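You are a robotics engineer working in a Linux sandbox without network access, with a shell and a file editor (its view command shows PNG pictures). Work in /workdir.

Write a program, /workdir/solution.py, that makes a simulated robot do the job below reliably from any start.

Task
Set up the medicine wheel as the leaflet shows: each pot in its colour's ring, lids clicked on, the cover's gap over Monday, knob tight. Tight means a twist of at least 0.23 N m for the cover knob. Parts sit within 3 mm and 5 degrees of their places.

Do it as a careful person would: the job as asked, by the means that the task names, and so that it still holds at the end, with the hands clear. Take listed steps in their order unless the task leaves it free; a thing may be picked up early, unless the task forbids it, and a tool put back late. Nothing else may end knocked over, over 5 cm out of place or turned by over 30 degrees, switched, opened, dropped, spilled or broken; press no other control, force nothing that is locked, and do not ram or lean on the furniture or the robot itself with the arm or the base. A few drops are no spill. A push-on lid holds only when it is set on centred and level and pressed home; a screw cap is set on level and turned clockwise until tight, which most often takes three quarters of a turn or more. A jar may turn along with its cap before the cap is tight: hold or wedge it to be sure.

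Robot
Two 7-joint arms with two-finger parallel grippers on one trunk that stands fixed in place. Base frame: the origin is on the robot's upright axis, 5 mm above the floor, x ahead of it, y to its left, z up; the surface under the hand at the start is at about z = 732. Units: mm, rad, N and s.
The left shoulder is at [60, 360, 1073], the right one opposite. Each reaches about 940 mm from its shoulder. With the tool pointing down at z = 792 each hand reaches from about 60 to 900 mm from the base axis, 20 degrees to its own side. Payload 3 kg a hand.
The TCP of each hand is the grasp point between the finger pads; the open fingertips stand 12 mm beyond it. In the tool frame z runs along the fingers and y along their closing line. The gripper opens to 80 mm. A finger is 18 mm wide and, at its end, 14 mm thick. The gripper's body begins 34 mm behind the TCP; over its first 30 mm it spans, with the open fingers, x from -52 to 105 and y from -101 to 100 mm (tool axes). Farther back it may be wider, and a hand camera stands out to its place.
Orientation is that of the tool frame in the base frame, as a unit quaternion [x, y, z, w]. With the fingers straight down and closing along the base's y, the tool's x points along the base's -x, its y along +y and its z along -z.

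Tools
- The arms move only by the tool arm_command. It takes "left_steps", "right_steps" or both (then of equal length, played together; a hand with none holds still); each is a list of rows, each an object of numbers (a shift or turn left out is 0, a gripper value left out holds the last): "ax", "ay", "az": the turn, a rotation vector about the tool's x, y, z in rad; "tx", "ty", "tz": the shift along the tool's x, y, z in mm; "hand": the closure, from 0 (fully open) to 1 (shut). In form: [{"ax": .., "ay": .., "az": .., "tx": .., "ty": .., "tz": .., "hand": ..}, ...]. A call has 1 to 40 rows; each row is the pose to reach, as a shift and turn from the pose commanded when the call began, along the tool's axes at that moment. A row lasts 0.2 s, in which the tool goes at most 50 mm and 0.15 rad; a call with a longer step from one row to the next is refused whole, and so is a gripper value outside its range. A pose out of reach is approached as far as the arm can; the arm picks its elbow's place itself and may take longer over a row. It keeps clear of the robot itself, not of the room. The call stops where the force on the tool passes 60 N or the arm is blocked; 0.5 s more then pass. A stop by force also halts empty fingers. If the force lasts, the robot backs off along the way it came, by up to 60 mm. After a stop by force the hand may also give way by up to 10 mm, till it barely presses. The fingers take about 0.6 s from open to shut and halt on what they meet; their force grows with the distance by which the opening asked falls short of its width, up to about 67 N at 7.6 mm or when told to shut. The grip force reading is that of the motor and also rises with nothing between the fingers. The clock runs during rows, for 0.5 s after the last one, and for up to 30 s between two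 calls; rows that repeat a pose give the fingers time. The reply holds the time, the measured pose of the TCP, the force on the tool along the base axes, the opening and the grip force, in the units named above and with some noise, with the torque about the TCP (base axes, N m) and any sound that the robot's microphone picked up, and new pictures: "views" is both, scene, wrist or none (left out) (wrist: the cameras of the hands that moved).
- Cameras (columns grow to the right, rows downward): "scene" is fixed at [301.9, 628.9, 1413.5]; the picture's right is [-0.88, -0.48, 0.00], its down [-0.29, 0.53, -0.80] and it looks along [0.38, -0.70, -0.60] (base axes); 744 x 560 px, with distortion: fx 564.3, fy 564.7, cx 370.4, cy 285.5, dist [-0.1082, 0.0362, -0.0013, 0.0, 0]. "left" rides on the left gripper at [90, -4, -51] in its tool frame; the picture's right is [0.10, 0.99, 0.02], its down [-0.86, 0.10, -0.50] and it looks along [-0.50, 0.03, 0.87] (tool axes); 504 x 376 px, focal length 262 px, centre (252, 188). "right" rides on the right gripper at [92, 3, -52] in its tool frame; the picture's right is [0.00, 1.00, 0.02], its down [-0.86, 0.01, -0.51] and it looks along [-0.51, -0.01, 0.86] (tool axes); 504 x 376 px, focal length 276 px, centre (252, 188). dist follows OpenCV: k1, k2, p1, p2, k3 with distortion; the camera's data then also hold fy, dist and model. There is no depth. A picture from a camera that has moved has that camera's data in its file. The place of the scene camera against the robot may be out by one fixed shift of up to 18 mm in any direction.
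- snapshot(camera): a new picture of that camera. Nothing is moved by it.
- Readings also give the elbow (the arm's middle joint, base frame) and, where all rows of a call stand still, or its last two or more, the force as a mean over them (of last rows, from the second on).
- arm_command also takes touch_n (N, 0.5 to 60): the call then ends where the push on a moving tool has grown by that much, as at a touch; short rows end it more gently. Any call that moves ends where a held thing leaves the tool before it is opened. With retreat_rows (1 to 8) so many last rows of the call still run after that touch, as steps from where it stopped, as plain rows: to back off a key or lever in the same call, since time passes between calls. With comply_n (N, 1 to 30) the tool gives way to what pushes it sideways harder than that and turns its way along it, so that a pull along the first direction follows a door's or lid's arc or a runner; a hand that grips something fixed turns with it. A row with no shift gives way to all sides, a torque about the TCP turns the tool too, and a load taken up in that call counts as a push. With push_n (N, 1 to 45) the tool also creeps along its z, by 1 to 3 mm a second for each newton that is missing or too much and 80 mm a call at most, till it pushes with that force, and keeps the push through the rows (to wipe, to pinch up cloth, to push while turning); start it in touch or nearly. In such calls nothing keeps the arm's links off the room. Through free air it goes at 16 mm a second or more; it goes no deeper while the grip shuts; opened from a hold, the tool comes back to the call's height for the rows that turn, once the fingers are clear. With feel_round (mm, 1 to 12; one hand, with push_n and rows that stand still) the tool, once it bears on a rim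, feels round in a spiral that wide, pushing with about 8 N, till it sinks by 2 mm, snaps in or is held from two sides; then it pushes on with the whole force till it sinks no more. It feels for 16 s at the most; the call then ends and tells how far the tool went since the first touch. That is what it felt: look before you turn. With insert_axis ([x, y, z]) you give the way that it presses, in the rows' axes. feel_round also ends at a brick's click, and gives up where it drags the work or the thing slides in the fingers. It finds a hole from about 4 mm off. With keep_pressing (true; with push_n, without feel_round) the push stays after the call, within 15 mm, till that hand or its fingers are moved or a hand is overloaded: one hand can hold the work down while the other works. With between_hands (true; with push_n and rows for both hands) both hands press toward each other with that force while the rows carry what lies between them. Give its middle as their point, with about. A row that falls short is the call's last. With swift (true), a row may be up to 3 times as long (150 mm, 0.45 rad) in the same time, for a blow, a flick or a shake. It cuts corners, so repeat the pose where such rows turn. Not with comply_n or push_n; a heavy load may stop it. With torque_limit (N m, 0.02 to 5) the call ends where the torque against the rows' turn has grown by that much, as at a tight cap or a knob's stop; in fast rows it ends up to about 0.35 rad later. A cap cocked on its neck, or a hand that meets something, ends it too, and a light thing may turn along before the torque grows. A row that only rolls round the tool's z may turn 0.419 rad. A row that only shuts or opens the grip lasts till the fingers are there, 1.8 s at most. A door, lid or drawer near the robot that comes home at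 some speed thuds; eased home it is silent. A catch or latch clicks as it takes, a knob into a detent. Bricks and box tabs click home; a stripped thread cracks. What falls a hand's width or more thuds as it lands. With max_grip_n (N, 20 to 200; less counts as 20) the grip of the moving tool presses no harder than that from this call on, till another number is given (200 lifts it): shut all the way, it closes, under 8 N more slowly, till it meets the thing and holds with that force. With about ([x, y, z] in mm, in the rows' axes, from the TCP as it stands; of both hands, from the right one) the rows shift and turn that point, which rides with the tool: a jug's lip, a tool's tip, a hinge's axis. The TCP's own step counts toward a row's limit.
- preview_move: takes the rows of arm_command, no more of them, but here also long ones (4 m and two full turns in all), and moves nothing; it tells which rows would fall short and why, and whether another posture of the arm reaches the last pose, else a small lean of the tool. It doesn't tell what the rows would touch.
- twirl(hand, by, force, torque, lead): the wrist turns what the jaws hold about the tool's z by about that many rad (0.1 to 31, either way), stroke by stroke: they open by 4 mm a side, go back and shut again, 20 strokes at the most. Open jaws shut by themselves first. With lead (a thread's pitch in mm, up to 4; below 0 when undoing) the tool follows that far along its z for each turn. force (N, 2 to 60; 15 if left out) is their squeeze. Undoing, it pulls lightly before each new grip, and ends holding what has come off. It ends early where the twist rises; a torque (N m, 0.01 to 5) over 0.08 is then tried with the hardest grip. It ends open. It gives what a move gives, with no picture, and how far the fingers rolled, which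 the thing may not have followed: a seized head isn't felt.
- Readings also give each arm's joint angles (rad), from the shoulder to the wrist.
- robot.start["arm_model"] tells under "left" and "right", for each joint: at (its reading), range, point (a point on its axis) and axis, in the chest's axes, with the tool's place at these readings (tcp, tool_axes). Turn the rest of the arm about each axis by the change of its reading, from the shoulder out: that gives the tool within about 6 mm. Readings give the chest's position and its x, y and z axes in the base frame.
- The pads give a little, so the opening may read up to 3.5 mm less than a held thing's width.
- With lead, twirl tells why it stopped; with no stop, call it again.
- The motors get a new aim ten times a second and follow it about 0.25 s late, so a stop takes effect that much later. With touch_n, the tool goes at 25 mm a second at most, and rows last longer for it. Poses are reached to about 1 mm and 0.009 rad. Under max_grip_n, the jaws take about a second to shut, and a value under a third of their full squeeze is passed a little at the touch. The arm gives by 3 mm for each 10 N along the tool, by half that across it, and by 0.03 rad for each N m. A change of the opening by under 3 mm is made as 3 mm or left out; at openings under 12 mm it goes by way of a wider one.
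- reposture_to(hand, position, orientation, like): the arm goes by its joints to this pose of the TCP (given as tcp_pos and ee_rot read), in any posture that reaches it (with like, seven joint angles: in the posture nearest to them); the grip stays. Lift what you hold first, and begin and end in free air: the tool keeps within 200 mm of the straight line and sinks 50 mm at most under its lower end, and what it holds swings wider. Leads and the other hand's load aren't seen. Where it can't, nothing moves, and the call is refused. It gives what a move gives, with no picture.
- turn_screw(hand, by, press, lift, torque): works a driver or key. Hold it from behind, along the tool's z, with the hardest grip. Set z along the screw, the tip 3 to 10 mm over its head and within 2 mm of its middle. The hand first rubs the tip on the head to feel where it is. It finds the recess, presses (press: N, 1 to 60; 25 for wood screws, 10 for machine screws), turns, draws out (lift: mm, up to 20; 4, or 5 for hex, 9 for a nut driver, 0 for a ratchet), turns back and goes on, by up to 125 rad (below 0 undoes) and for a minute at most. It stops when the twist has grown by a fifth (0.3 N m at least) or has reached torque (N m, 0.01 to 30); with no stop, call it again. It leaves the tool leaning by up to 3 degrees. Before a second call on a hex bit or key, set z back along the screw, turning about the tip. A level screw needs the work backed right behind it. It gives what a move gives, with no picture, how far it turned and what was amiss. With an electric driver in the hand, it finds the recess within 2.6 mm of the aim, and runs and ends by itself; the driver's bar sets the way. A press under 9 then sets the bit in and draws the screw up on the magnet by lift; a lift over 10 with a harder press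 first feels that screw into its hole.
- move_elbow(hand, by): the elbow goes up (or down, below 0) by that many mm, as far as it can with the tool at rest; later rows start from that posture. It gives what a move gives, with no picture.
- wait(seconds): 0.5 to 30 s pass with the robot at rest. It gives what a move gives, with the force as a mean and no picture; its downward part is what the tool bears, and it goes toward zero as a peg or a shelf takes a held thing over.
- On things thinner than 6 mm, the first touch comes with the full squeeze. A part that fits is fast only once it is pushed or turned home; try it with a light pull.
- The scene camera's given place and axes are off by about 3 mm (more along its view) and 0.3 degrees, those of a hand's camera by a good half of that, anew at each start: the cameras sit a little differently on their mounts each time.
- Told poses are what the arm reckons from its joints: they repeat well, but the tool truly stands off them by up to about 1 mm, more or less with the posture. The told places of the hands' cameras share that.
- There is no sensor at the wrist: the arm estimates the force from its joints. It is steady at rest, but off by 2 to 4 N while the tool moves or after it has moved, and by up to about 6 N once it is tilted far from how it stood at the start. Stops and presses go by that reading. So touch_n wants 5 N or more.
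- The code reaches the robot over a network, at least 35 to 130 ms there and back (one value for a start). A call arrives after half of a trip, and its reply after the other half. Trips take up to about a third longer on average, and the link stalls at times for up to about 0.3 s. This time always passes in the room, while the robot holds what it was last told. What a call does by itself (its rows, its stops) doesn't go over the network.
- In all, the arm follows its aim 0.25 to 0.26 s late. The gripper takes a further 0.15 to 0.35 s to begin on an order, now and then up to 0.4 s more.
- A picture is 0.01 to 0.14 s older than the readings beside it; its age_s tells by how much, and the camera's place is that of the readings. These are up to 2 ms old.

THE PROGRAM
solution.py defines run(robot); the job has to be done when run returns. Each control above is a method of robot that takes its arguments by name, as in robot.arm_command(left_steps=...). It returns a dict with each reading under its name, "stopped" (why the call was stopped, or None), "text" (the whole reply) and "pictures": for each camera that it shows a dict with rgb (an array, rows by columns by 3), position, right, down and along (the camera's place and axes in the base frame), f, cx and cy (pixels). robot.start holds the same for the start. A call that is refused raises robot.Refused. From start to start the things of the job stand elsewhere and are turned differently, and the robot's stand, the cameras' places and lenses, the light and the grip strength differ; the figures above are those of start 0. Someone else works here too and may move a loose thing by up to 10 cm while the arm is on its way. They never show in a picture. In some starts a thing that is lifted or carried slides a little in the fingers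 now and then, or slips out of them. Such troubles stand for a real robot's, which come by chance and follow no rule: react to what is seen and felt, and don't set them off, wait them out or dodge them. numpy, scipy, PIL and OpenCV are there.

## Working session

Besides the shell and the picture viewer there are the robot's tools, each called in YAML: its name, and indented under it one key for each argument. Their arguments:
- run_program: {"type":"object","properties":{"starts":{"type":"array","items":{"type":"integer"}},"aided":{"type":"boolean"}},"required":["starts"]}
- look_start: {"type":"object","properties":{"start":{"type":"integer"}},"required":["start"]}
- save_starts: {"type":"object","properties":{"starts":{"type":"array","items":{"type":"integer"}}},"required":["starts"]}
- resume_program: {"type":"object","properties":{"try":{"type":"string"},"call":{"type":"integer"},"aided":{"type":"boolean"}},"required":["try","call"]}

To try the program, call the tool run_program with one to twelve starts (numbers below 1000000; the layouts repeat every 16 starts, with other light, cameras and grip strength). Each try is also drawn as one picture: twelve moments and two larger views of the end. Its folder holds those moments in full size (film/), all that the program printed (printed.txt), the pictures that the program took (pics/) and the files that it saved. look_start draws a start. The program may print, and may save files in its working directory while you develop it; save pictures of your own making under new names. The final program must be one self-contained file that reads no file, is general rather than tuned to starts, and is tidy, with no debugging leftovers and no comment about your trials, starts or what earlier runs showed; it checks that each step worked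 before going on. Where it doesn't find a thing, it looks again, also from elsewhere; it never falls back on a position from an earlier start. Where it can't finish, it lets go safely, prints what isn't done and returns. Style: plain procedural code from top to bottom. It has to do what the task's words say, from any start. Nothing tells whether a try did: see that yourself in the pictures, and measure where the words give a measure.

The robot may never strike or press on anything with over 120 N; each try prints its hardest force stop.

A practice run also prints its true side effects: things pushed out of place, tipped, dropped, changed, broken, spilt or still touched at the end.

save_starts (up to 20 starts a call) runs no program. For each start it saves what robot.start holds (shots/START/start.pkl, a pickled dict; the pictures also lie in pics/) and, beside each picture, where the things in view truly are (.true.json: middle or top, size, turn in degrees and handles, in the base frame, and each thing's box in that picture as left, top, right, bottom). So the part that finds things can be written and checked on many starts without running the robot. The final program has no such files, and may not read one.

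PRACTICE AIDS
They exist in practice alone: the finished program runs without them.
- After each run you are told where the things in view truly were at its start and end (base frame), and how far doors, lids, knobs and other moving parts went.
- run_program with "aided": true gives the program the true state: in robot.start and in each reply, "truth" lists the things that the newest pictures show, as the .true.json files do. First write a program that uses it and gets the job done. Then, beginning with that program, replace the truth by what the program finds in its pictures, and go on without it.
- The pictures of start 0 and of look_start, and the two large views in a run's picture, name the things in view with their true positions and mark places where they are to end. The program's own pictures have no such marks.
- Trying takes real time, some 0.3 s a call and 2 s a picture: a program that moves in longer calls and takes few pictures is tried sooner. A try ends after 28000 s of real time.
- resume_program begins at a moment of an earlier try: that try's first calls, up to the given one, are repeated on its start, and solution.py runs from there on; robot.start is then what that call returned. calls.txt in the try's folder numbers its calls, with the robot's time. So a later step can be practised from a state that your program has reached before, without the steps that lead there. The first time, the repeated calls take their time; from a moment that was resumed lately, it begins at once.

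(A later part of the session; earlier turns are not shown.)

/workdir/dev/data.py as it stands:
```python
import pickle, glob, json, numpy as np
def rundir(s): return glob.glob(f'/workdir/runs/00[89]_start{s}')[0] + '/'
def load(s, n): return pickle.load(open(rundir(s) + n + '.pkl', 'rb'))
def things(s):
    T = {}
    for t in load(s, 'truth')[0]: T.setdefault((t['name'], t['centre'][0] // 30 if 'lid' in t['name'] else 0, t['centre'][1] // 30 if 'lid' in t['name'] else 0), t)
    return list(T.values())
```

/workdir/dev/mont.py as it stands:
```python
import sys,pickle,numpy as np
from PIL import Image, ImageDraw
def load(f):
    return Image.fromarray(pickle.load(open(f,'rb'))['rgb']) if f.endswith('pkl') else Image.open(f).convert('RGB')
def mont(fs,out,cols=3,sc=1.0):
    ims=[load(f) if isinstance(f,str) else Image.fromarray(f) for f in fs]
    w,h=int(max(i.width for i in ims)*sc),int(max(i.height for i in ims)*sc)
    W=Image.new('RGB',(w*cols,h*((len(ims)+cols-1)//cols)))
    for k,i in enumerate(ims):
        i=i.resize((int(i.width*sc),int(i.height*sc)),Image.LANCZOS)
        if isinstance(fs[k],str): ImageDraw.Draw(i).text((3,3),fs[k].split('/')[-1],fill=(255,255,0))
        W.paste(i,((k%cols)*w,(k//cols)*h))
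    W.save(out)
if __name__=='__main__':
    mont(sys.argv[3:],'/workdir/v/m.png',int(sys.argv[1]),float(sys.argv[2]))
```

```bash
cd /workdir; cat dev/src/e_job.py dev/src/z_debug.py
```

```text
# ---------------------------------------------------------------- getting to know the table

def start_up(robot):
    world.clear()
    world.update(robot=robot, reply=robot.start, heard='', busy=None, parts=[], scale=np.ones(2),
                 mount={hand: np.zeros(6) for hand in SIDE})
    for hand in SIDE:
        world[hand] = dict(pose=np.zeros(5), opening=80.0, load=None)
        follow_reading(hand, 1)
    level = np.mean([world[hand]['pose'][2] for hand in SIDE])
    world.update(high=level + 100, table=level - 330)
    move_hands({hand: [at_height(world[hand]['pose'], world['high'])] for hand in SIDE})


def look_from_above(x, y, tilt):
    """Both hands take a view from high up, one to each side of this place."""
    move_hands({hand: [np.array([x, y + 260 * side, world['high'], 0, tilt])] for hand, side in SIDE.items()})
    return [look(hand) for hand in SIDE]


def survey():
    """Find the wheel, the parts and whatever else stands on the table."""
    views, spare, points = [], [], []
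    for x, y, tilt in STATIONS:
        beside, here, ahead = (look_from_above(x + dx, y + dy, tilt) for dx, dy in ((0, 60), (0, 0), (60, 0)))
        views += here
        spare += beside + ahead
        points += map(solid_points, here, beside, ahead)
    if not (find_wheel(views) or find_wheel(spare)):
        raise RuntimeError('the wheel was not found')
    if find_parts(views):
        search_table(spare)
    map_obstacles(np.vstack(points))
    world['area'] = cv2.convexHull(np.float32([part['place'][:2] for part in world['parts']]))


def search_table(views=()):
    """Look over the whole table again, from other places, for the parts that are still loose."""
    views = [*views, *(view for x, y, tilt in STATIONS for view in look_from_above(x + 30, y + 30, tilt - 8))]
    if missing := find_parts(views):
        raise RuntimeError('not found standing on the table: ' + ', '.join(label(dict(kind=kind)) for kind in missing))


def feel_height(hand, point):
    """Touch what lies at about this point with the shut fingertips. Returns its height, or None."""
    pose, cost = best_stance(hand, point, 0)
    world[hand]['opening'] = 0.0
    if cost > RISKY or not travel(hand, at_height(pose, pose[2] + 18)):
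        return None
    z = lower(hand, pose[2] - 24)
    move(hand, at_height(pose, pose[2] + 18))
    world[hand]['opening'] = 80.0
    return z - tip_drop(pose[4]) if pose[2] - 19 < z < pose[2] + 16 else None


def view_wheel(hand, twist=0, height=135):
    """Look at the wheel from above, or from as near to that as the arm can be, with the hand at this twist."""
    out = world['wheel'] - shoulder(hand)
    yaw = bearing(out) + SIDE[hand] * twist
    for nearer, higher in itertools.product(range(0, 300, 15), range(0, 240, 40)):
        tips = world['wheel'] - 15 * heading(yaw) - nearer * heading(bearing(out)) + (height + higher - 12) * UP
        poses, costs = stances(hand, tips, 0, 80, np.array([yaw]))
        if costs[0] < 3:
            break
    travel(hand, poses[0])
    return look(hand)


def calibrate(hand, views):
    """Fit the wheel and the camera's seat on its bracket to views from several sides."""
    numbers = fit(views, lambda n, view: drawn(view, 'wheel', n[:3], rotation(n[3]), n[5:], n[4]),
                  [*world['wheel'][:2], world['table'], world['monday'], world['scale'][0], *world['mount'][hand]],
                  [10, 10, 0.001, 10, 0.1, 0.5, 0.5, 2, 0.06, 0.06, 0.06], (14, 10, 7, 4, 3, 2, 1.5))
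    before = world['mount'][hand], world['scale'][0]
    world['mount'][hand], world['scale'][0] = numbers[5:], numbers[4]
    shares = [support(view, 'wheel', numbers[:3], rotation(numbers[3]), 0.1) for view in views]
    trace('calibrate', hand, numbers, np.array(shares))
    if all(share > 0.62 for share in shares):
        world.update(wheel=numbers[:3], monday=numbers[3])
        return True
    world['mount'][hand], world['scale'][0] = before
    return False


def measure_up(hand, with_post):
    """Touch the table, and the post for the kit's height, and calibrate the hand's camera on the wheel."""
    engage(hand)
    for attempt in range(4):
        if 'table' not in world[hand]:
            z = feel_height(hand, free_spot(15 + 10 * attempt, np.array([600, 120 * SIDE[hand], 0])))
            if z is None:
                continue
            world['table'] = world[hand]['table'] = z
        views = [view_wheel(hand, twist, height) for twist, height in ((75, 135), (-170, 135), (-85, 135), (0, 230), (0, 135))]
        if not calibrate(hand, views):
            world['wheel'], world['monday'] = search_wheel(view_wheel(hand, 0, 300))
            continue
        top = feel_height(hand, seat_place(None, SHAPE['post'][1])) if with_post else None
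        if top is not None:
            world['scale'][1] = (top - world['table']) / SHAPE['post'][1]
        if not with_post or top is not None and calibrate(hand, views):
            return
    raise RuntimeError(f'the {hand} hand could not measure the wheel')


def locate_wheel(hand):
    """Bring the wheel's place up to date, from higher up where need be. Returns the view that showed it."""
    view = look(hand)
    for twist, height in ((0, 260), (-90, 320), (60, 360), (0, 400)):
        if track_wheel(view):
            return view
        view = view_wheel(hand, twist, height)
    raise RuntimeError('the wheel is not to be seen any more')


# ---------------------------------------------------------------- taking and putting

def label(part):
    return part['kind'] + ' pot' * (part['kind'] in DAYS)


def holding(hand):
    part = world[hand]['load']
    return part is not None and abs(reading(hand, 'finger_gap') + 1 - grip_width(part['kind'])) < 4


def find_again(hand, part):
    """Look for a part round where it was last known to be, and then all over the table."""
    world[hand]['opening'] = 80.0
    for height, back in ((200, 40), (300, 90)):
        tips = part['place'] + height * UP - back * heading(bearing(part['place'] - shoulder(hand)))
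        pose, cost = best_stance(hand, tips, 80)
        if cost < RISKY and travel(hand, pose) and track_part(look(hand), part):
            return
    park(hand)
    search_table()


def fit_hold(view, part, hold):
    """How a part lies in the fingers: its foot in the tool's frame and the hand's tilt that makes it upright."""
    def pose_of(numbers):
        return view['tcp'] + view['tool'] @ numbers[:3], view['tool'] @ rotation(0, numbers[3] - 180) @ rotation(part['spin'])

    hold = fit([view], lambda n, _: drawn(view, part['kind'], *pose_of(n)), hold, [3, 0.5, 3, 4], (12, 8, 5, 3, 2, 2))
    return hold, support(view, part['kind'], *pose_of(hold), 0.1)


def take(hand, part, pose):
    """Grip a loose part in this stance and lift it. Returns whether the hand holds it."""
    kind, arm, planned = part['kind'], world[hand], part['place']
    top = size('hub' if kind == 'cover' else kind)[1]
    arm['opening'] = grip_width(kind) + 8
    for z in (cruising_height(hand), world['table'] + top + tip_drop(pose[4]) + 14):
        if z == cruising_height(hand):
            travel(hand, at_height(pose, z))
        else:
            move(hand, at_height(pose, z + 30), at_height(pose, z))
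        if not track_part(look(hand), part):
            find_again(hand, part)
            return False
        if apart(part['place'], planned) > 5:
            return False
        pose = np.array([*part['place'][:2], *pose[2:]])
    move(hand, at_height(pose, z - 8))
    floor, tips = world['table'] + tip_drop(pose[4]), TIPS[kind] * world['scale'][1]
    z = lower(hand, floor - 9) if tips < 3 else lower(hand, floor + tips, 4.0)
    if z > floor + max(tips, 1) + 2.5:
        return False
    if tips < 3:
        floor = z
        move(hand, at_height(pose, floor + tips), contact=True)
    grip(hand, 0)
    tcp, tool = measured(hand)
    hold = np.append((np.append(part['place'][:2], floor - tip_drop(pose[4])) - tcp) @ tool * [1, 0, 1], pose[4])
    part.update(hold=hold, spin=part['yaw'] - bearing(tool[:, 1]) + 90)
    arm['load'] = part
    part['seen'], share = fit_hold(look(hand), part, hold)
    trace('hold', kind, hold, part['seen'], share, floor - tip_drop(pose[4]) - world['table'], reading(hand, 'finger_gap') - grip_width(kind))
    if holding(hand):
        move(hand, at_height(pose, pose[2] + 10), at_height(pose, cruising_height(hand)), step=30)
    return still_held(hand)


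def still_held(hand):
    """Whether the load is in the fingers. If it is not, open them and find where it lies."""
    arm = world[hand]
    if holding(hand):
        return True
    part, arm['load'] = arm['load'], None
    trace('LOST', part['kind'])
    part['place'] = np.append(arm['pose'][:2], world['table'])
    grip(hand, grip_width(part['kind']) + 8)
    find_again(hand, part)
    return False


def release(hand):
    """Open the fingers just enough and draw them up."""
    arm = world[hand]
    part, arm['load'] = arm['load'], None
    grip(hand, grip_width(part['kind']) + 5)
    move(hand, at_height(arm['pose'], arm['pose'][2] + 12), at_height(arm['pose'], cruising_height(hand) + 20), step=25)


def over(foot, part, yaw):
    """The pose at this yaw that has the held part upright with its foot at this point."""
    return np.array([*(foot - rotation(yaw, 180 - part['hold'][3]) @ part['hold'][:3]), yaw, part['hold'][3]])


def set_down(hand, spot):
    """Stand the held part on a bare spot of the table."""
    part = world[hand]['load']
    tips = spot + TIPS[part['kind']] * UP
    pose = over(spot, part, best_stance(hand, tips, grip_width(part['kind']) + 8, [part['hold'][3]])[0][3])
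    travel(hand, at_height(pose, pose[2] + 15))
    if still_held(hand):
        lower(hand, pose[2] - 8)
        part.update(place=spot, yaw=pose[3] + part['spin'])
        release(hand)


def line_up(hand, part, day, yaw):
    """Bring the held part just over its seat, by sight. Returns whether it is there."""
    kind = part['kind']
    for attempt in range(3):
        aimed = seat_place(day, SEAT[kind][0] + 8)
        travel(hand, at_height(over(aimed, part, yaw), cruising_height(hand)))
        if not holding(hand):
            return False
        view = look(hand)
        seen, share = fit_hold(view, part, part['seen'])
        trace('slip', kind, seen - part['seen'], share)
        if kind != 'cover' and not track_wheel(view):
            return False
        if apart(aimed, seat_place(day, 0)) < 5:
            pose = over(seat_place(day, SEAT[kind][0] + 8), part, yaw)
            move(hand, at_height(pose, pose[2] + 5), pose, step=20)
            if kind != 'cover' and not track_wheel(look(hand)):
                return False
            if apart(aimed, seat_place(day, 0)) < 5:
                move(hand, over(seat_place(day, SEAT[kind][0] + 3), part, yaw))
                return holding(hand)
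        pose, cost = best_stance(hand, seat_place(day, SEAT[kind][1] + TIPS[kind]), grip_width(kind) + 5, [part['hold'][3]])
        yaw = pose[3]
        if cost > RISKY:
            break
    return False


def insert(hand, part, day):
    """Lower the lined-up part into its seat, feeling round where it bears on a rim. Returns whether it is in."""
    kind, arm = part['kind'], world[hand]
    home = over(seat_place(day, SEAT[kind][1]), part, arm['pose'][3])[2]
    if kind == 'sleeve':
        home = max(home, seat_place(None, SHAPE['post'][1])[2] - 31)
    depth = home if kind == 'sleeve' else home - 8
    z = lower(hand, depth, 3.0 if kind in ('sleeve', 'cover') else 2.0)
    trace('insert', kind, z - home, reading(hand, 'wrist_force'))
    if z > home + 2.5 and holding(hand):
        command(**{f'{hand}_steps': rows(hand, [arm['pose']] * 3)}, push_n=8, feel_round=4,
                insert_axis=list(-tool_axes(arm['pose'])[2]))
        follow_reading(hand, 1)
        z = lower(hand, depth) if arm['pose'][2] > home + 2.5 else arm['pose'][2]
        trace('FELT', kind, z - home)
    return z < home + 2.5 and holding(hand)


def sits_right(hand, part, day):
    """Look whether the part that was let go sits in its place."""
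    kind, view = part['kind'], locate_wheel(hand)
    seat = seat_place(day, SEAT[kind][1])
    place, part['yaw'] = fit_part([view], kind, seat, part['yaw'], (6, 4, 2, 1.5))
    share = support(view, kind, place, rotation(part['yaw']), 0.3)
    trace('sits', kind, place - seat, share, wrapped(part['yaw'] - world['monday']))
    return share > 0.35 and apart(place, seat) < 3


def press_lid(hand, day):
    """Press a lid with the shut fingertips, harder and harder, till it clicks."""
    for _ in range(3):
        if 'snap' in world['heard'] or 'click' in world['heard']:
            return True
        pose, _ = best_stance(hand, seat_place(day, SEAT['lid'][1] + SHAPE['lid'][1]), 0)
        lean = np.radians(pose[4])
        pose[:3] -= heading(pose[3]) * (12 * np.sin(lean) - 8 * np.sign(lean) * np.cos(lean))
        world[hand]['opening'] = 0.0
        travel(hand, at_height(pose, pose[2] + 10))
        z = touched = lower(hand, pose[2] - 10, 3.0)
        idle = reading(hand, 'wrist_force')
        while not world['heard'] and z > touched - 45 and (spare := 56 - np.linalg.norm(reading(hand, 'wrist_force'))) > 2:
            z -= np.clip(spare / 6, 1, 8)
            if move(hand, at_height(pose, z), step=4.1, contact=True):
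                break
        trace('press', day, touched - pose[2], reading(hand, 'tcp_pos') - pose[:3], touched - z, idle, reading(hand, 'wrist_force'), world['heard'], pose[4])
        move(hand, at_height(pose, touched + 4), step=8, contact=True)
        move(hand, at_height(pose, cruising_height(hand) + 20))
        if not world['heard']:
            locate_wheel(hand)
    return bool(world['heard'])


def free_sweep(hand, kind, height):
    """The widest range of yaws, least and greatest, through which the upright hand can turn a part on the post."""
    poses, costs = stances(hand, seat_place(None, height), 0, grip_width(kind) + 10)
    order = np.argsort(poses[:, 3])
    runs, count = ndimage.label(costs[order] < 5)
    if not count:
        return 0.0, 0.0
    yaws = poses[order, 3][runs == 1 + np.bincount(runs)[1:].argmax()]
    return yaws[0], yaws[-1]


def turning_hand(kind, height):
    """Engage the hand that can best turn a part on the post. Returns it and its range of yaws."""
    sweeps = {hand: free_sweep(hand, kind, height) for hand in SIDE}
    hand = max(SIDE, key=lambda hand: np.ptp(sweeps[hand]) * (1.3 if hand == world['busy'] else 1))
    if np.ptp(sweeps[hand]) < 30:
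        raise RuntimeError(f'no hand has room to turn the {kind}')
    engage(hand)
    return hand, *sweeps[hand]


def align_cover(cover):
    """Turn the cover on the post till its gap lies over Monday."""
    for _ in range(6):
        error = wrapped(world['monday'] - cover['yaw'])
        if abs(error) < 1.5:
            return
        hand, least, most = turning_hand('cover', SEAT['cover'][1] + TIPS['cover'])
        error = np.clip(error, least - most, most - least)
        yaw = np.clip(world[hand]['pose'][3], least - min(error, 0), most - max(error, 0))
        world[hand]['opening'] = grip_width('cover') + 10
        travel(hand, np.array([*world['wheel'][:2], cruising_height(hand) + 20, yaw, 0]))
        locate_wheel(hand)
        pose = np.array([*(seat_place(None, SEAT['cover'][1] + TIPS['cover']) + tip_drop(0) * UP), yaw, 0])
        travel(hand, at_height(pose, pose[2] + 20))
        lower(hand, pose[2], 4.0)
        grip(hand, 0)
        world[hand]['load'] = cover
        move(hand, pose + [0, 0, 0, error, 0], turn=5, contact=True, torque_limit=0.5)
        release(hand)
        cover['yaw'] += error
        sits_right(hand, cover, None)
    raise RuntimeError("the cover's gap would not stay over Monday")


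def tighten(knob):
    """Screw the knob down stroke by stroke, pressing on it, till it resists."""
    hand, least, most = turning_hand('knob', SEAT['washer'][1] + SHAPE['washer'][1] + TIPS['knob'])
    arm = world[hand]
    arm['opening'] = grip_width('knob') + 10
    travel(hand, np.array([*world['wheel'][:2], cruising_height(hand) + 20, most, 0]))
    locate_wheel(hand)
    rise = (TIPS['knob'] * world['scale'][1] + tip_drop(0)) * UP
    pose = np.array([*(seat_place(None, SEAT['knob'][1]) + rise), most, 0])
    bottom = (seat_place(None, SEAT['washer'][1] + SHAPE['washer'][1]) + rise)[2]
    travel(hand, at_height(pose, pose[2] + 22))
    lower(hand, pose[2], 4.0)
    turned = 0
    while turned < 14 * 360:
        grip(hand, 0, 60)
        pressed = pose - [0, 0, 5, 0, 0]
        move(hand, pressed, contact=True)
        idle = reading(hand, 'ft_torque')[2]
        stopped = move(hand, pressed - [0, 0, (most - least) / 290, most - least, 0], contact=True, torque_limit=0.5)
        turned += most - arm['pose'][3]
        pose[2] = reading(hand, 'tcp_pos')[2]
        trace('stroke', turned, pose[2] - bottom, idle, reading(hand, 'ft_torque'), reading(hand, 'wrist_force'), stopped)
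        move(hand, at_height(arm['pose'], pose[2]), contact=True)
        if stopped and pose[2] < bottom + 2:
            arm['load'] = knob
            release(hand)
            locate_wheel(hand)
            return
        grip(hand, grip_width('knob') + 10)
        move(hand, pose, turn=20)
        place, _ = fit_part([look(hand)], 'knob', pose[:3] - rise, 0, (8, 5, 3, 2))
        trace('knob at', place - pose[:3])
        track_wheel(look(hand))
    raise RuntimeError('the knob does not get tight')


def fit_parts(kinds):
    """Put all parts of these kinds on the wheel."""
    setbacks = 0
    while loose := [part for part in world['parts'] if part['kind'] in kinds and not part['seated']]:
        plan = plan_next(loose)
        part, hand, day = plan['part'], plan['hand'], plan.get('day')
        trace('PLAN', label(part), day, hand, plan['take'], plan['put'], plan['cost'], 'spot' in plan)
        if setbacks > 8:
            raise RuntimeError(f'the {label(part)} could not be fitted')
        engage(hand)
        if not take(hand, part, plan['take']):
            setbacks += 1
            continue
        if 'spot' in plan:
            part['relayed'] = True
            set_down(hand, plan['spot'])
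            continue
        yaw = plan['put'][3]
        if part['kind'] == 'cover' and abs(error := wrapped(world['monday'] - part['spin'] - yaw)) < 4:
            yaw += error
        world['heard'] = ''
        if not (line_up(hand, part, day, yaw) and insert(hand, part, day)):
            setbacks += 1
            if still_held(hand):
                set_down(hand, free_spot(size(part['kind'])[0], part['place']))
            view_wheel(hand, 0, 200)
            locate_wheel(hand)
            continue
        part.update(seated=True, day=day, yaw=world[hand]['pose'][3] + part['spin'])
        release(hand)
        if not sits_right(hand, part, day):
            trace('NOT SITTING')
        if part['kind'] == 'lid' and not press_lid(hand, day):
            raise RuntimeError(f'the lid of the {day} pot does not click')
        if part['kind'] == 'cover':
            align_cover(part)
        if part['kind'] == 'knob':
            tighten(part)


def run(robot):
    start_up(robot)
    try:
        survey()
        nearer, farther = sorted(SIDE, key=lambda hand: apart(shoulder(hand), world['wheel']))
        measure_up(nearer, True)
        measure_up(farther, False)
        for part in world['parts']:
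            part['place'], part['yaw'] = fit_part(part['views'], part['kind'], np.append(part['place'][:2], world['table']),
                                                  part['yaw'], (4, 3, 2))
        for kinds in (DAYS, ['lid'], ['sleeve'], ['cover'], ['washer'], ['knob']):
            fit_parts(kinds)
    except (RuntimeError, robot.Refused) as trouble:
        print('Not finished:', trouble)
    for hand in SIDE:
        park(hand)


import pickle as _pk, time as _tm, os as _os
np.set_printoptions(precision=2, suppress=True, linewidth=250)
_LOG = open('log.txt', 'w')
_N = [0, 0]
def trace(*a):
    print(f"[{world['reply']['time_s']:.0f}s c{_N[0]} v{_N[1]}]", *[round(float(x), 2) if isinstance(x, (float, np.floating)) or (isinstance(x, np.ndarray) and x.ndim == 0) else x for x in a], file=_LOG, flush=True)
def _state():
    w = {k: v for k, v in world.items() if k not in ('robot', 'reply', 'parts', 'obstacles', 'left', 'right')}
    w['parts'] = [{k: v for k, v in p.items() if k not in ('views', 'view')} for p in world['parts']]
    for h in SIDE:
        w[h] = dict(world[h], load=next((q for p, q in zip(world['parts'], w['parts']) if p is world[h]['load']), None))
    return w
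_CALLS = open('replies.txt', 'w')
class _Spy:
    def __init__(s, r): s.r = r; s.start = r.start; s.Refused = r.Refused
    def arm_command(s, **k):
        r = s.r.arm_command(**k); _N[0] += 1
        h = 'left' if 'left_steps' in k else 'right'
        extra = [l[:200] for l in r['text'].split('\n') if not l.startswith(('left_', 'right_', 'chest', 'time_s', 'truth', 'left joints', 'right joints'))]
        print(_N[0], r['time_s'], h, len(k[h + '_steps']), {a: b for a, b in k.items() if 'steps' not in a}, r[h + '_tcp_pos'], 'F', r[h + '_wrist_force'], 'T', r[h + '_ft_torque'], 'gap', r[h + '_finger_gap'], 'q', r[h + '_joint angles'], extra, file=_CALLS, flush=True)
        if r['stopped'] and 'as much as was asked' not in r['stopped']: trace('STOP', r['stopped'][:150])
        if any(l.startswith('heard') and 'snap' not in l for l in extra): trace('SOUND', extra)
        return r
    def snapshot(s, camera):
        r = s.r.snapshot(camera=camera); _N[0] += 1; _N[1] += 1
        _pk.dump(((r['pictures'][camera], camera, *measured(camera), reading(camera, 'finger_gap')), _state(), r.get('truth')), open(f'v{_N[1]}.pkl', 'wb'))
        return r
_run = run
def run(robot):
    t0 = _tm.process_time()
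    try:
        _run(_Spy(robot))
    finally:
        _pk.dump(world.get('obstacles'), open('obstacles.pkl', 'wb'))
        trace('END cpu', _tm.process_time() - t0)
```

```bash
cd /workdir; cat dev/lib.py dev/vs.py dev/ed.py; for s in 57; do echo == $s; cut -c1-220 runs/011_start$s/log.txt | grep -v "^\[.*\] \(part\|wheel\)" | tail -75; done
```

```text
import glob, pickle, time, sys
exec(''.join(open(f).read() for f in sorted(glob.glob('/workdir/dev/src/[a-y]_*.py'))))
from data import load, things, rundir
def mk(s,n):
    p=load(s,n); return make_view(p,{'l':'left','r':'right'}[n[1]],p['tcp'],p['R'],80)
def begin(s):
    st=load(s,'start'); world.clear()
    world.update(mount=dict(left=np.zeros(6),right=np.zeros(6)),parts=[],scale=np.ones(2),table=(st['left_tcp_pos'][2]+st['right_tcp_pos'][2])/2-330)
    return [mk(s,f's{h}{k}') for k in range(6) for h in 'lr']
NAME={'lid':'pot lid','sleeve':'centre sleeve','cover':'slotted cover','washer':'thick washer','knob':'cover knob','wheel':'medicine wheel base',**{d:d+' pot' for d in DAYS}}
def show(v,items,sc=2):
    im=cv2.resize(np.clip(v['rgb']*1.3,0,255).astype(np.uint8),None,fx=sc,fy=sc,interpolation=cv2.INTER_CUBIC)
    im[cv2.resize(v['free'],None,fx=sc,fy=sc)==0,2]//=2
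    for kind,place,turn in items:
        px,n,c=drawn(v,kind,place,turn); o,f,sh=edge_offsets(v,px,n,c,3)
        for u,a,b,d in zip(px,o,f,sh):
            if d: cv2.circle(im,tuple(((u+.5)*sc-.5).round().astype(int)),1,(0,255,0) if b and abs(a)<1 else (255,0,255),-1)
    return im

def begin2(s):
    raw,T,z=pickle.load(open(glob.glob(f'/workdir/runs/*_start{s}/scan.pkl')[-1],'rb')); world.clear()
    world.update(mount=dict(left=np.zeros(6),right=np.zeros(6)),parts=[],scale=np.ones(2),table=z,high=z+430)
    V=[make_view(*r) for r in raw[:48]]; tr=[]
    for k in range(0,len(V),6): tr+=zip(V[k+2:k+4],V[k:k+2],V[k+4:k+6])
    return tr,T
def topmap(P,T,z0):
    im=np.zeros((500,800,3),np.uint8); P=P[np.argsort(P[:,2])]; P=P[(P[:,2]>z0-12)&(abs(P[:,1])<799)&(abs(P[:,0]-650)<499)]
    c=cv2.applyColorMap(np.clip((P[:,2]-z0)/320*235+20,0,255).astype(np.uint8)[:,None],cv2.COLORMAP_TURBO)[:,0,::-1]; c[P[:,2]<z0+15]=60
    for d in ((0,0),(0,1),(1,0),(1,1)): im[np.clip(((1150-P[:,0])/2).astype(int)+d[0],0,499),np.clip(((800-P[:,1])/2).astype(int)+d[1],0,799)]=c
    for t in T:
        if t['name'] in NAME.values(): continue
        b=t['centre']+np.array([[1,1,0],[1,-1,0],[-1,-1,0],[-1,1,0]])*np.array(t['size'])/2@rotation(t['yaw']).T
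        u=np.c_[(800-b[:,1])/2,(1150-b[:,0])/2].astype(np.int32); cv2.polylines(im,[u],True,(255,255,255)); cv2.putText(im,f"{t['name'][:8]} {t['foot_top_z'][1]-z0:.0f}",tuple(u.min(0)),0,.4,(255,255,255))
    return im
def trace(*a): pass
def vload(run,n):
    d=glob.glob(f'/workdir/runs/{run}' if '_' in str(run) else f'/workdir/runs/*_start{run}'); d=sorted(d)[-1]
    raw,w,T=pickle.load(open(f'{d}/v{n}.pkl','rb')); world.clear(); world.update(w)
    try: world['obstacles']=pickle.load(open(d+'/obstacles.pkl','rb'))
    except Exception: pass
    v=make_view(*raw); v['truth']=T; return v
# vs.py COLS SCALE run:n[,n..] ...  -> views with the believed outlines
from lib import *
from mont import mont
ims=[]
for a in sys.argv[3:]:
    run,ns=a.split(':')
    for n in ns.split(','):
        v=vload(run,n); items=[('wheel',world['wheel'],rotation(world['monday']))] if 'wheel' in world else []
        L=world[v['hand']]['load']
        items+=[(p['kind'],p['place'],rotation(p['yaw'])) for p in world['parts'] if not p['seated'] and p is not L]
        if L: h=L['hold']; items.append((L['kind'],v['tcp']+v['tool']@h[:3],v['tool']@rotation(0,h[3]-180)@rotation(L['spin'])))
        im=show(v,items,1 if float(sys.argv[2])<=1 else 2); cv2.putText(im,f'{run}:{n}',(4,14),0,.5,(255,255,0)); ims.append(im)
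mont(ims,'/workdir/v/m.png',int(sys.argv[1]),float(sys.argv[2])/(1 if float(sys.argv[2])<=1 else 2))
def edit(f, *pairs):
    f='/workdir/dev/src/'+f; s=open(f).read()
    for a,b in zip(pairs[::2],pairs[1::2]):
        assert s.count(a)==1,(s.count(a),a)
        s=s.replace(a,b)
    open(f,'w').write(s)
def redef(f, name, text):
    import re
    f='/workdir/dev/src/'+f; s=open(f).read()
    a=s.index(f'def {name}('); m=re.search(r'\n\n\n(?=\S)|\n*\Z',s[a:]); b=a+m.start()
    open(f,'w').write(s[:a]+text.strip('\n')+s[b:] if text else s[:a]+s[a+m.end():])
== 57
[425s c334 v125] press purple 0.15 [ 1.04 -1.38 -1.85] 25.22 [ 1.  -0.3  0.6] [-14.3  10.   46.1] heard: snap 0.0
[427s c336 v125] PLAN lid blue left [ 555.08 -137.92  705.65  -55.99    0.  ] [606.9   49.11 742.11 -55.42   0.  ] 2.35 False
[438s c345 v128] hold lid [ 0.  -0.  13.8  0. ] [-0.45 -0.   14.    0.06] 1.0 -0.1 -0.97
[441s c348 v129] slip lid [-0.29  0.02  0.27 -0.02] 0.87
[446s c352 v130] insert lid 0.03 [ 0.3  0.3 -0.8]
[448s c355 v131] sits lid [ 0.71 -0.44 -0.  ] 0.88 95.99
[455s c361 v131] press blue 0.36 [ 1.62 -0.86 -1.84] 21.47 [2.3 0.1 2.4] [-8.8  7.4 42.3] heard: snap 0.0
[457s c363 v131] PLAN lid orange right [ 534.61 -380.88  705.65  -36.      0.  ] [528.42 -32.26 741.9  -35.45   0.  ] 2.48 False
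[472s c373 v134] hold lid [ 0.27 -0.   13.3   0.  ] [ 0.01 -0.02 13.51 -0.21] 1.0 -0.1 -0.97
[476s c376 v135] slip lid [-0.49 -0.21  0.56 -0.2 ] 0.8
[480s c380 v136] insert lid 0.48 [-1.2  3.  -0.2]
[483s c383 v137] sits lid [ 0.28 -0.06 -0.  ] 0.88 95.79
[489s c388 v137] press orange 0.14 [ 2.04  1.54 -1.86] 19.06 [-2.8  2.1 -0.8] [-13.2  -4.4  36.2] heard: snap 0.0
[491s c390 v137] PLAN lid red right [ 608.37 -194.72  705.65   16.      0.  ] [571.08 -59.61 741.82  16.42   0.  ] 1.84 False
[501s c399 v140] hold lid [ 0.06  0.   13.7   0.  ] [-0.64  0.   14.01 -0.44] 1.0 -0.2 -0.97
[504s c402 v141] slip lid [-0.53  0.03  0.03 -0.21] 0.94
[508s c406 v142] insert lid 1.85 [-2.  -0.1  0.9]
[511s c409 v143] sits lid [-0.57  0.22 -0.  ] 0.88 95.78
[517s c414 v143] press red 0.2 [ 1.64  0.79 -1.9 ] 18.1 [-3.9 -0.2  2.3] [-13.1  -8.1  36.7] heard: snap 0.0
[519s c416 v143] PLAN lid pink right [ 764.24 -377.45  705.65   24.      0.  ] [618.54 -42.17 741.96  24.43   0.  ] 1.85 False
[530s c425 v146] hold lid [-0.3 -0.  14.1  0. ] [-0.8  -0.06 14.22 -0.41] 0.93 -0.2 -0.97
[534s c428 v147] slip lid [-0.33  0.04  0.17 -0.14] 0.8
[548s c437 v150] PLAN lid pink right [ 765.   -375.    705.65   23.88    0.  ] [618.59 -42.07 741.97  24.39   0.  ] 1.85 False
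[559s c446 v153] hold lid [-0.3  0.  13.2  0. ] [-0.32 -0.05 13.39 -0.62] 0.93 -0.1 -0.97
[564s c449 v154] slip lid [-0.26  0.06 -0.06 -0.06] 0.8
[578s c458 v157] PLAN lid pink right [ 765.   -375.    705.65   23.99    0.  ] [618.45 -41.95 741.93  24.45   0.  ] 1.85 False
[589s c467 v160] hold lid [-0.17 -0.   13.4   0.  ] [-0.73 -0.04 13.1  -0.38] 0.93 -0.2 -0.97
[593s c470 v161] slip lid [-0.21  0.04  0.22 -0.24] 0.87
[598s c474 v162] insert lid -0.08 [-2.2  2.6 -0.4]
[600s c477 v163] sits lid [ 0.32  0.06 -0.  ] 0.84 95.95
[607s c483 v163] press pink -0.16 [ 1.11  0.78 -1.96] 21.99 [-2.6 -0.2 -1. ] [-16.8  -9.   39.5] heard: snap 0.0
[609s c485 v163] PLAN sleeve None left [577.69 265.79 728.41 -32.     0.  ] [577.33  -1.43 740.09 -31.52   0.  ] 1.27 False
[622s c494 v166] hold sleeve [ 0.08 -0.   36.6   0.  ] [-0.88 -0.03 37.05 -0.1 ] 0.91 0.0 -1.74
[626s c497 v167] slip sleeve [-0.12  0.31 -0.07  0.09] 0.94
[629s c501 v168] insert sleeve 66.98 [1.9 1.6 0.6]
[629s c502 v168] STOP stopped in row 3 (left hand): it sank and bears again, or is held from two sides; the commanded pose is now the measured one
[635s c502 v168] FELT sleeve 0.28
[638s c505 v169] sits sleeve [ 0.31 -0.14  0.  ] 0.78 96.02
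[638s c505 v169] PLAN cover None right [ 790.77 -232.15  708.71  -22.14    0.  ] [578.01  -0.58 755.88  20.6    0.  ] 1.76 False
[651s c514 v172] hold cover [ 0.18  0.   17.6   0.  ] [ 0.34 -0.23 16.86  0.34] 0.77 0.0 -1.9
[655s c517 v173] slip cover [-0.45  0.13  0.33 -0.49] 0.75
[658s c520 v173] insert cover 30.73 [-2.8 -0.3 -0.5]
[658s c521 v173] STOP stopped in row 3 (right hand): it sank and bears again, or is held from two sides; the commanded pose is now the measured one
[663s c521 v173] FELT cover 0.53
[671s c528 v176] sits cover [-0.23  0.12  0.  ] 0.86 2.94
[698s c545 v182] sits cover [-0.1   0.37  0.  ] 0.9 -0.29
[698s c545 v182] PLAN washer None right [697.26   6.81 704.95 180.     0.  ] [577.28  -1.33 767.41 100.51   0.  ] 1.77 False
[708s c554 v185] hold washer [ 0.16 -0.   13.3   0.  ] [-0.19 -0.04 12.81 -0.73] 0.96 -0.3 -0.55
[713s c557 v186] slip washer [-0.05 -0.02  0.36  0.61] 0.84
[732s c568 v190] PLAN washer None right [735.     0.   704.95 136.12   0.  ] [577.38  -1.2  767.4  100.49   0.  ] 1.61 False
[741s c577 v193] hold washer [ 0.07  0.   12.9   0.  ] [-0.26 -0.1  12.83  0.19] 0.96 0.0 -0.55
[745s c580 v194] slip washer [-0.01 -0.01  0.26  0.21] 0.84
[763s c591 v198] PLAN washer None right [735.     0.   704.95 136.02   0.  ] [577.16  -1.58 767.39 100.47   0.  ] 1.6 False
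[772s c600 v201] hold washer [-0.11  0.   12.9   0.  ] [-0.21  0.   13.31 -0.53] 0.88 0.1 -0.55
[776s c603 v202] slip washer [-0.12 -0.11  0.04  0.17] 0.79
[794s c614 v206] PLAN washer None right [735.     0.   704.95 136.07   0.  ] [577.19  -1.39 767.39 100.45   0.  ] 1.61 False
[804s c623 v209] hold washer [-0.15 -0.   13.4   0.  ] [-0.51  0.15 13.08 -0.18] 0.96 -0.2 -0.55
[807s c626 v210] slip washer [-0.25 -0.1   0.27  0.02] 0.84
[825s c637 v214] PLAN washer None right [735.     0.   704.95 136.22   0.  ] [577.08  -1.11 767.41 100.42   0.  ] 1.62 False
[835s c646 v217] hold washer [ 0.24  0.   13.6   0.  ] [-0.75 -0.18 13.78 -1.02] 0.88 -0.3 -0.55
[839s c649 v218] slip washer [ 0.26  0.01 -0.36  0.46] 0.84
[857s c660 v222] PLAN washer None right [735.     0.   704.95 135.91   0.  ] [577.15  -1.18 767.39 100.4    0.  ] 1.59 False
[867s c669 v225] hold washer [ 0.31  0.   13.1   0.  ] [ 0.95  0.05 13.08 -0.23] 0.92 -0.2 -0.85
[870s c672 v226] slip washer [-0.46 -0.16  0.21 -0.11] 0.83
[888s c683 v230] PLAN washer None right [735.     0.   704.95 135.96   0.  ] [577.42  -1.1  767.4  100.38   0.  ] 1.59 False
[898s c692 v233] hold washer [ 0.11 -0.   13.    0.  ] [-0.02 -0.05 12.79 -0.37] 0.92 -0.1 -0.85
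[902s c695 v234] slip washer [ 0.07 -0.17  0.15  0.46] 0.83
[920s c706 v238] PLAN washer None right [735.     0.   704.95 135.86   0.  ] [577.32  -1.19 767.4  100.36   0.  ] 1.59 False
[930s c715 v241] hold washer [ 0.23  0.   13.    0.  ] [ 0.16 -0.24 12.96 -0.76] 0.92 -0.1 -1.25
[933s c718 v242] slip washer [ 0.08 -0.01 -0.17  0.53] 0.78
[951s c729 v246] PLAN washer None right [735.     0.   704.95 136.17   0.  ] [577.13  -1.42 767.4  100.33   0.  ] 1.62 False
[960s c738 v249] hold washer [-0.15  0.   13.2   0.  ] [-0.42  0.03 12.92 -0.32] 0.86 -0.2 -1.85
[964s c741 v250] slip washer [ 0.26 -0.13  0.22  0.03] 0.83
[983s c752 v254] PLAN washer None right [735.     0.   704.95 135.96   0.  ] [577.07  -1.28 767.42 100.3    0.  ] 1.59 False
[988s c753 v254] END cpu 68.6
```

View /workdir/start0/pics/000_scene.png

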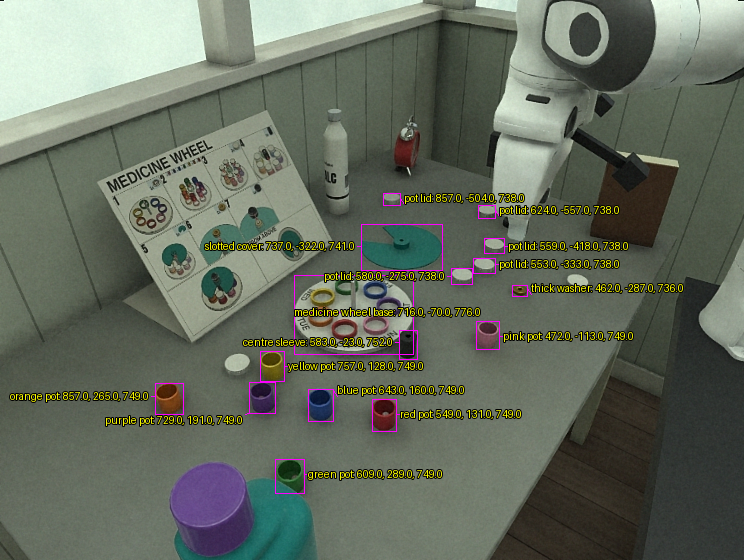

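```bash
cd /workdir/dev; OMP_NUM_THREADS=1 python3 vs.py 3 1 57:147,148,167,168,173,176,182,186,187
```

```text
(no output)
```

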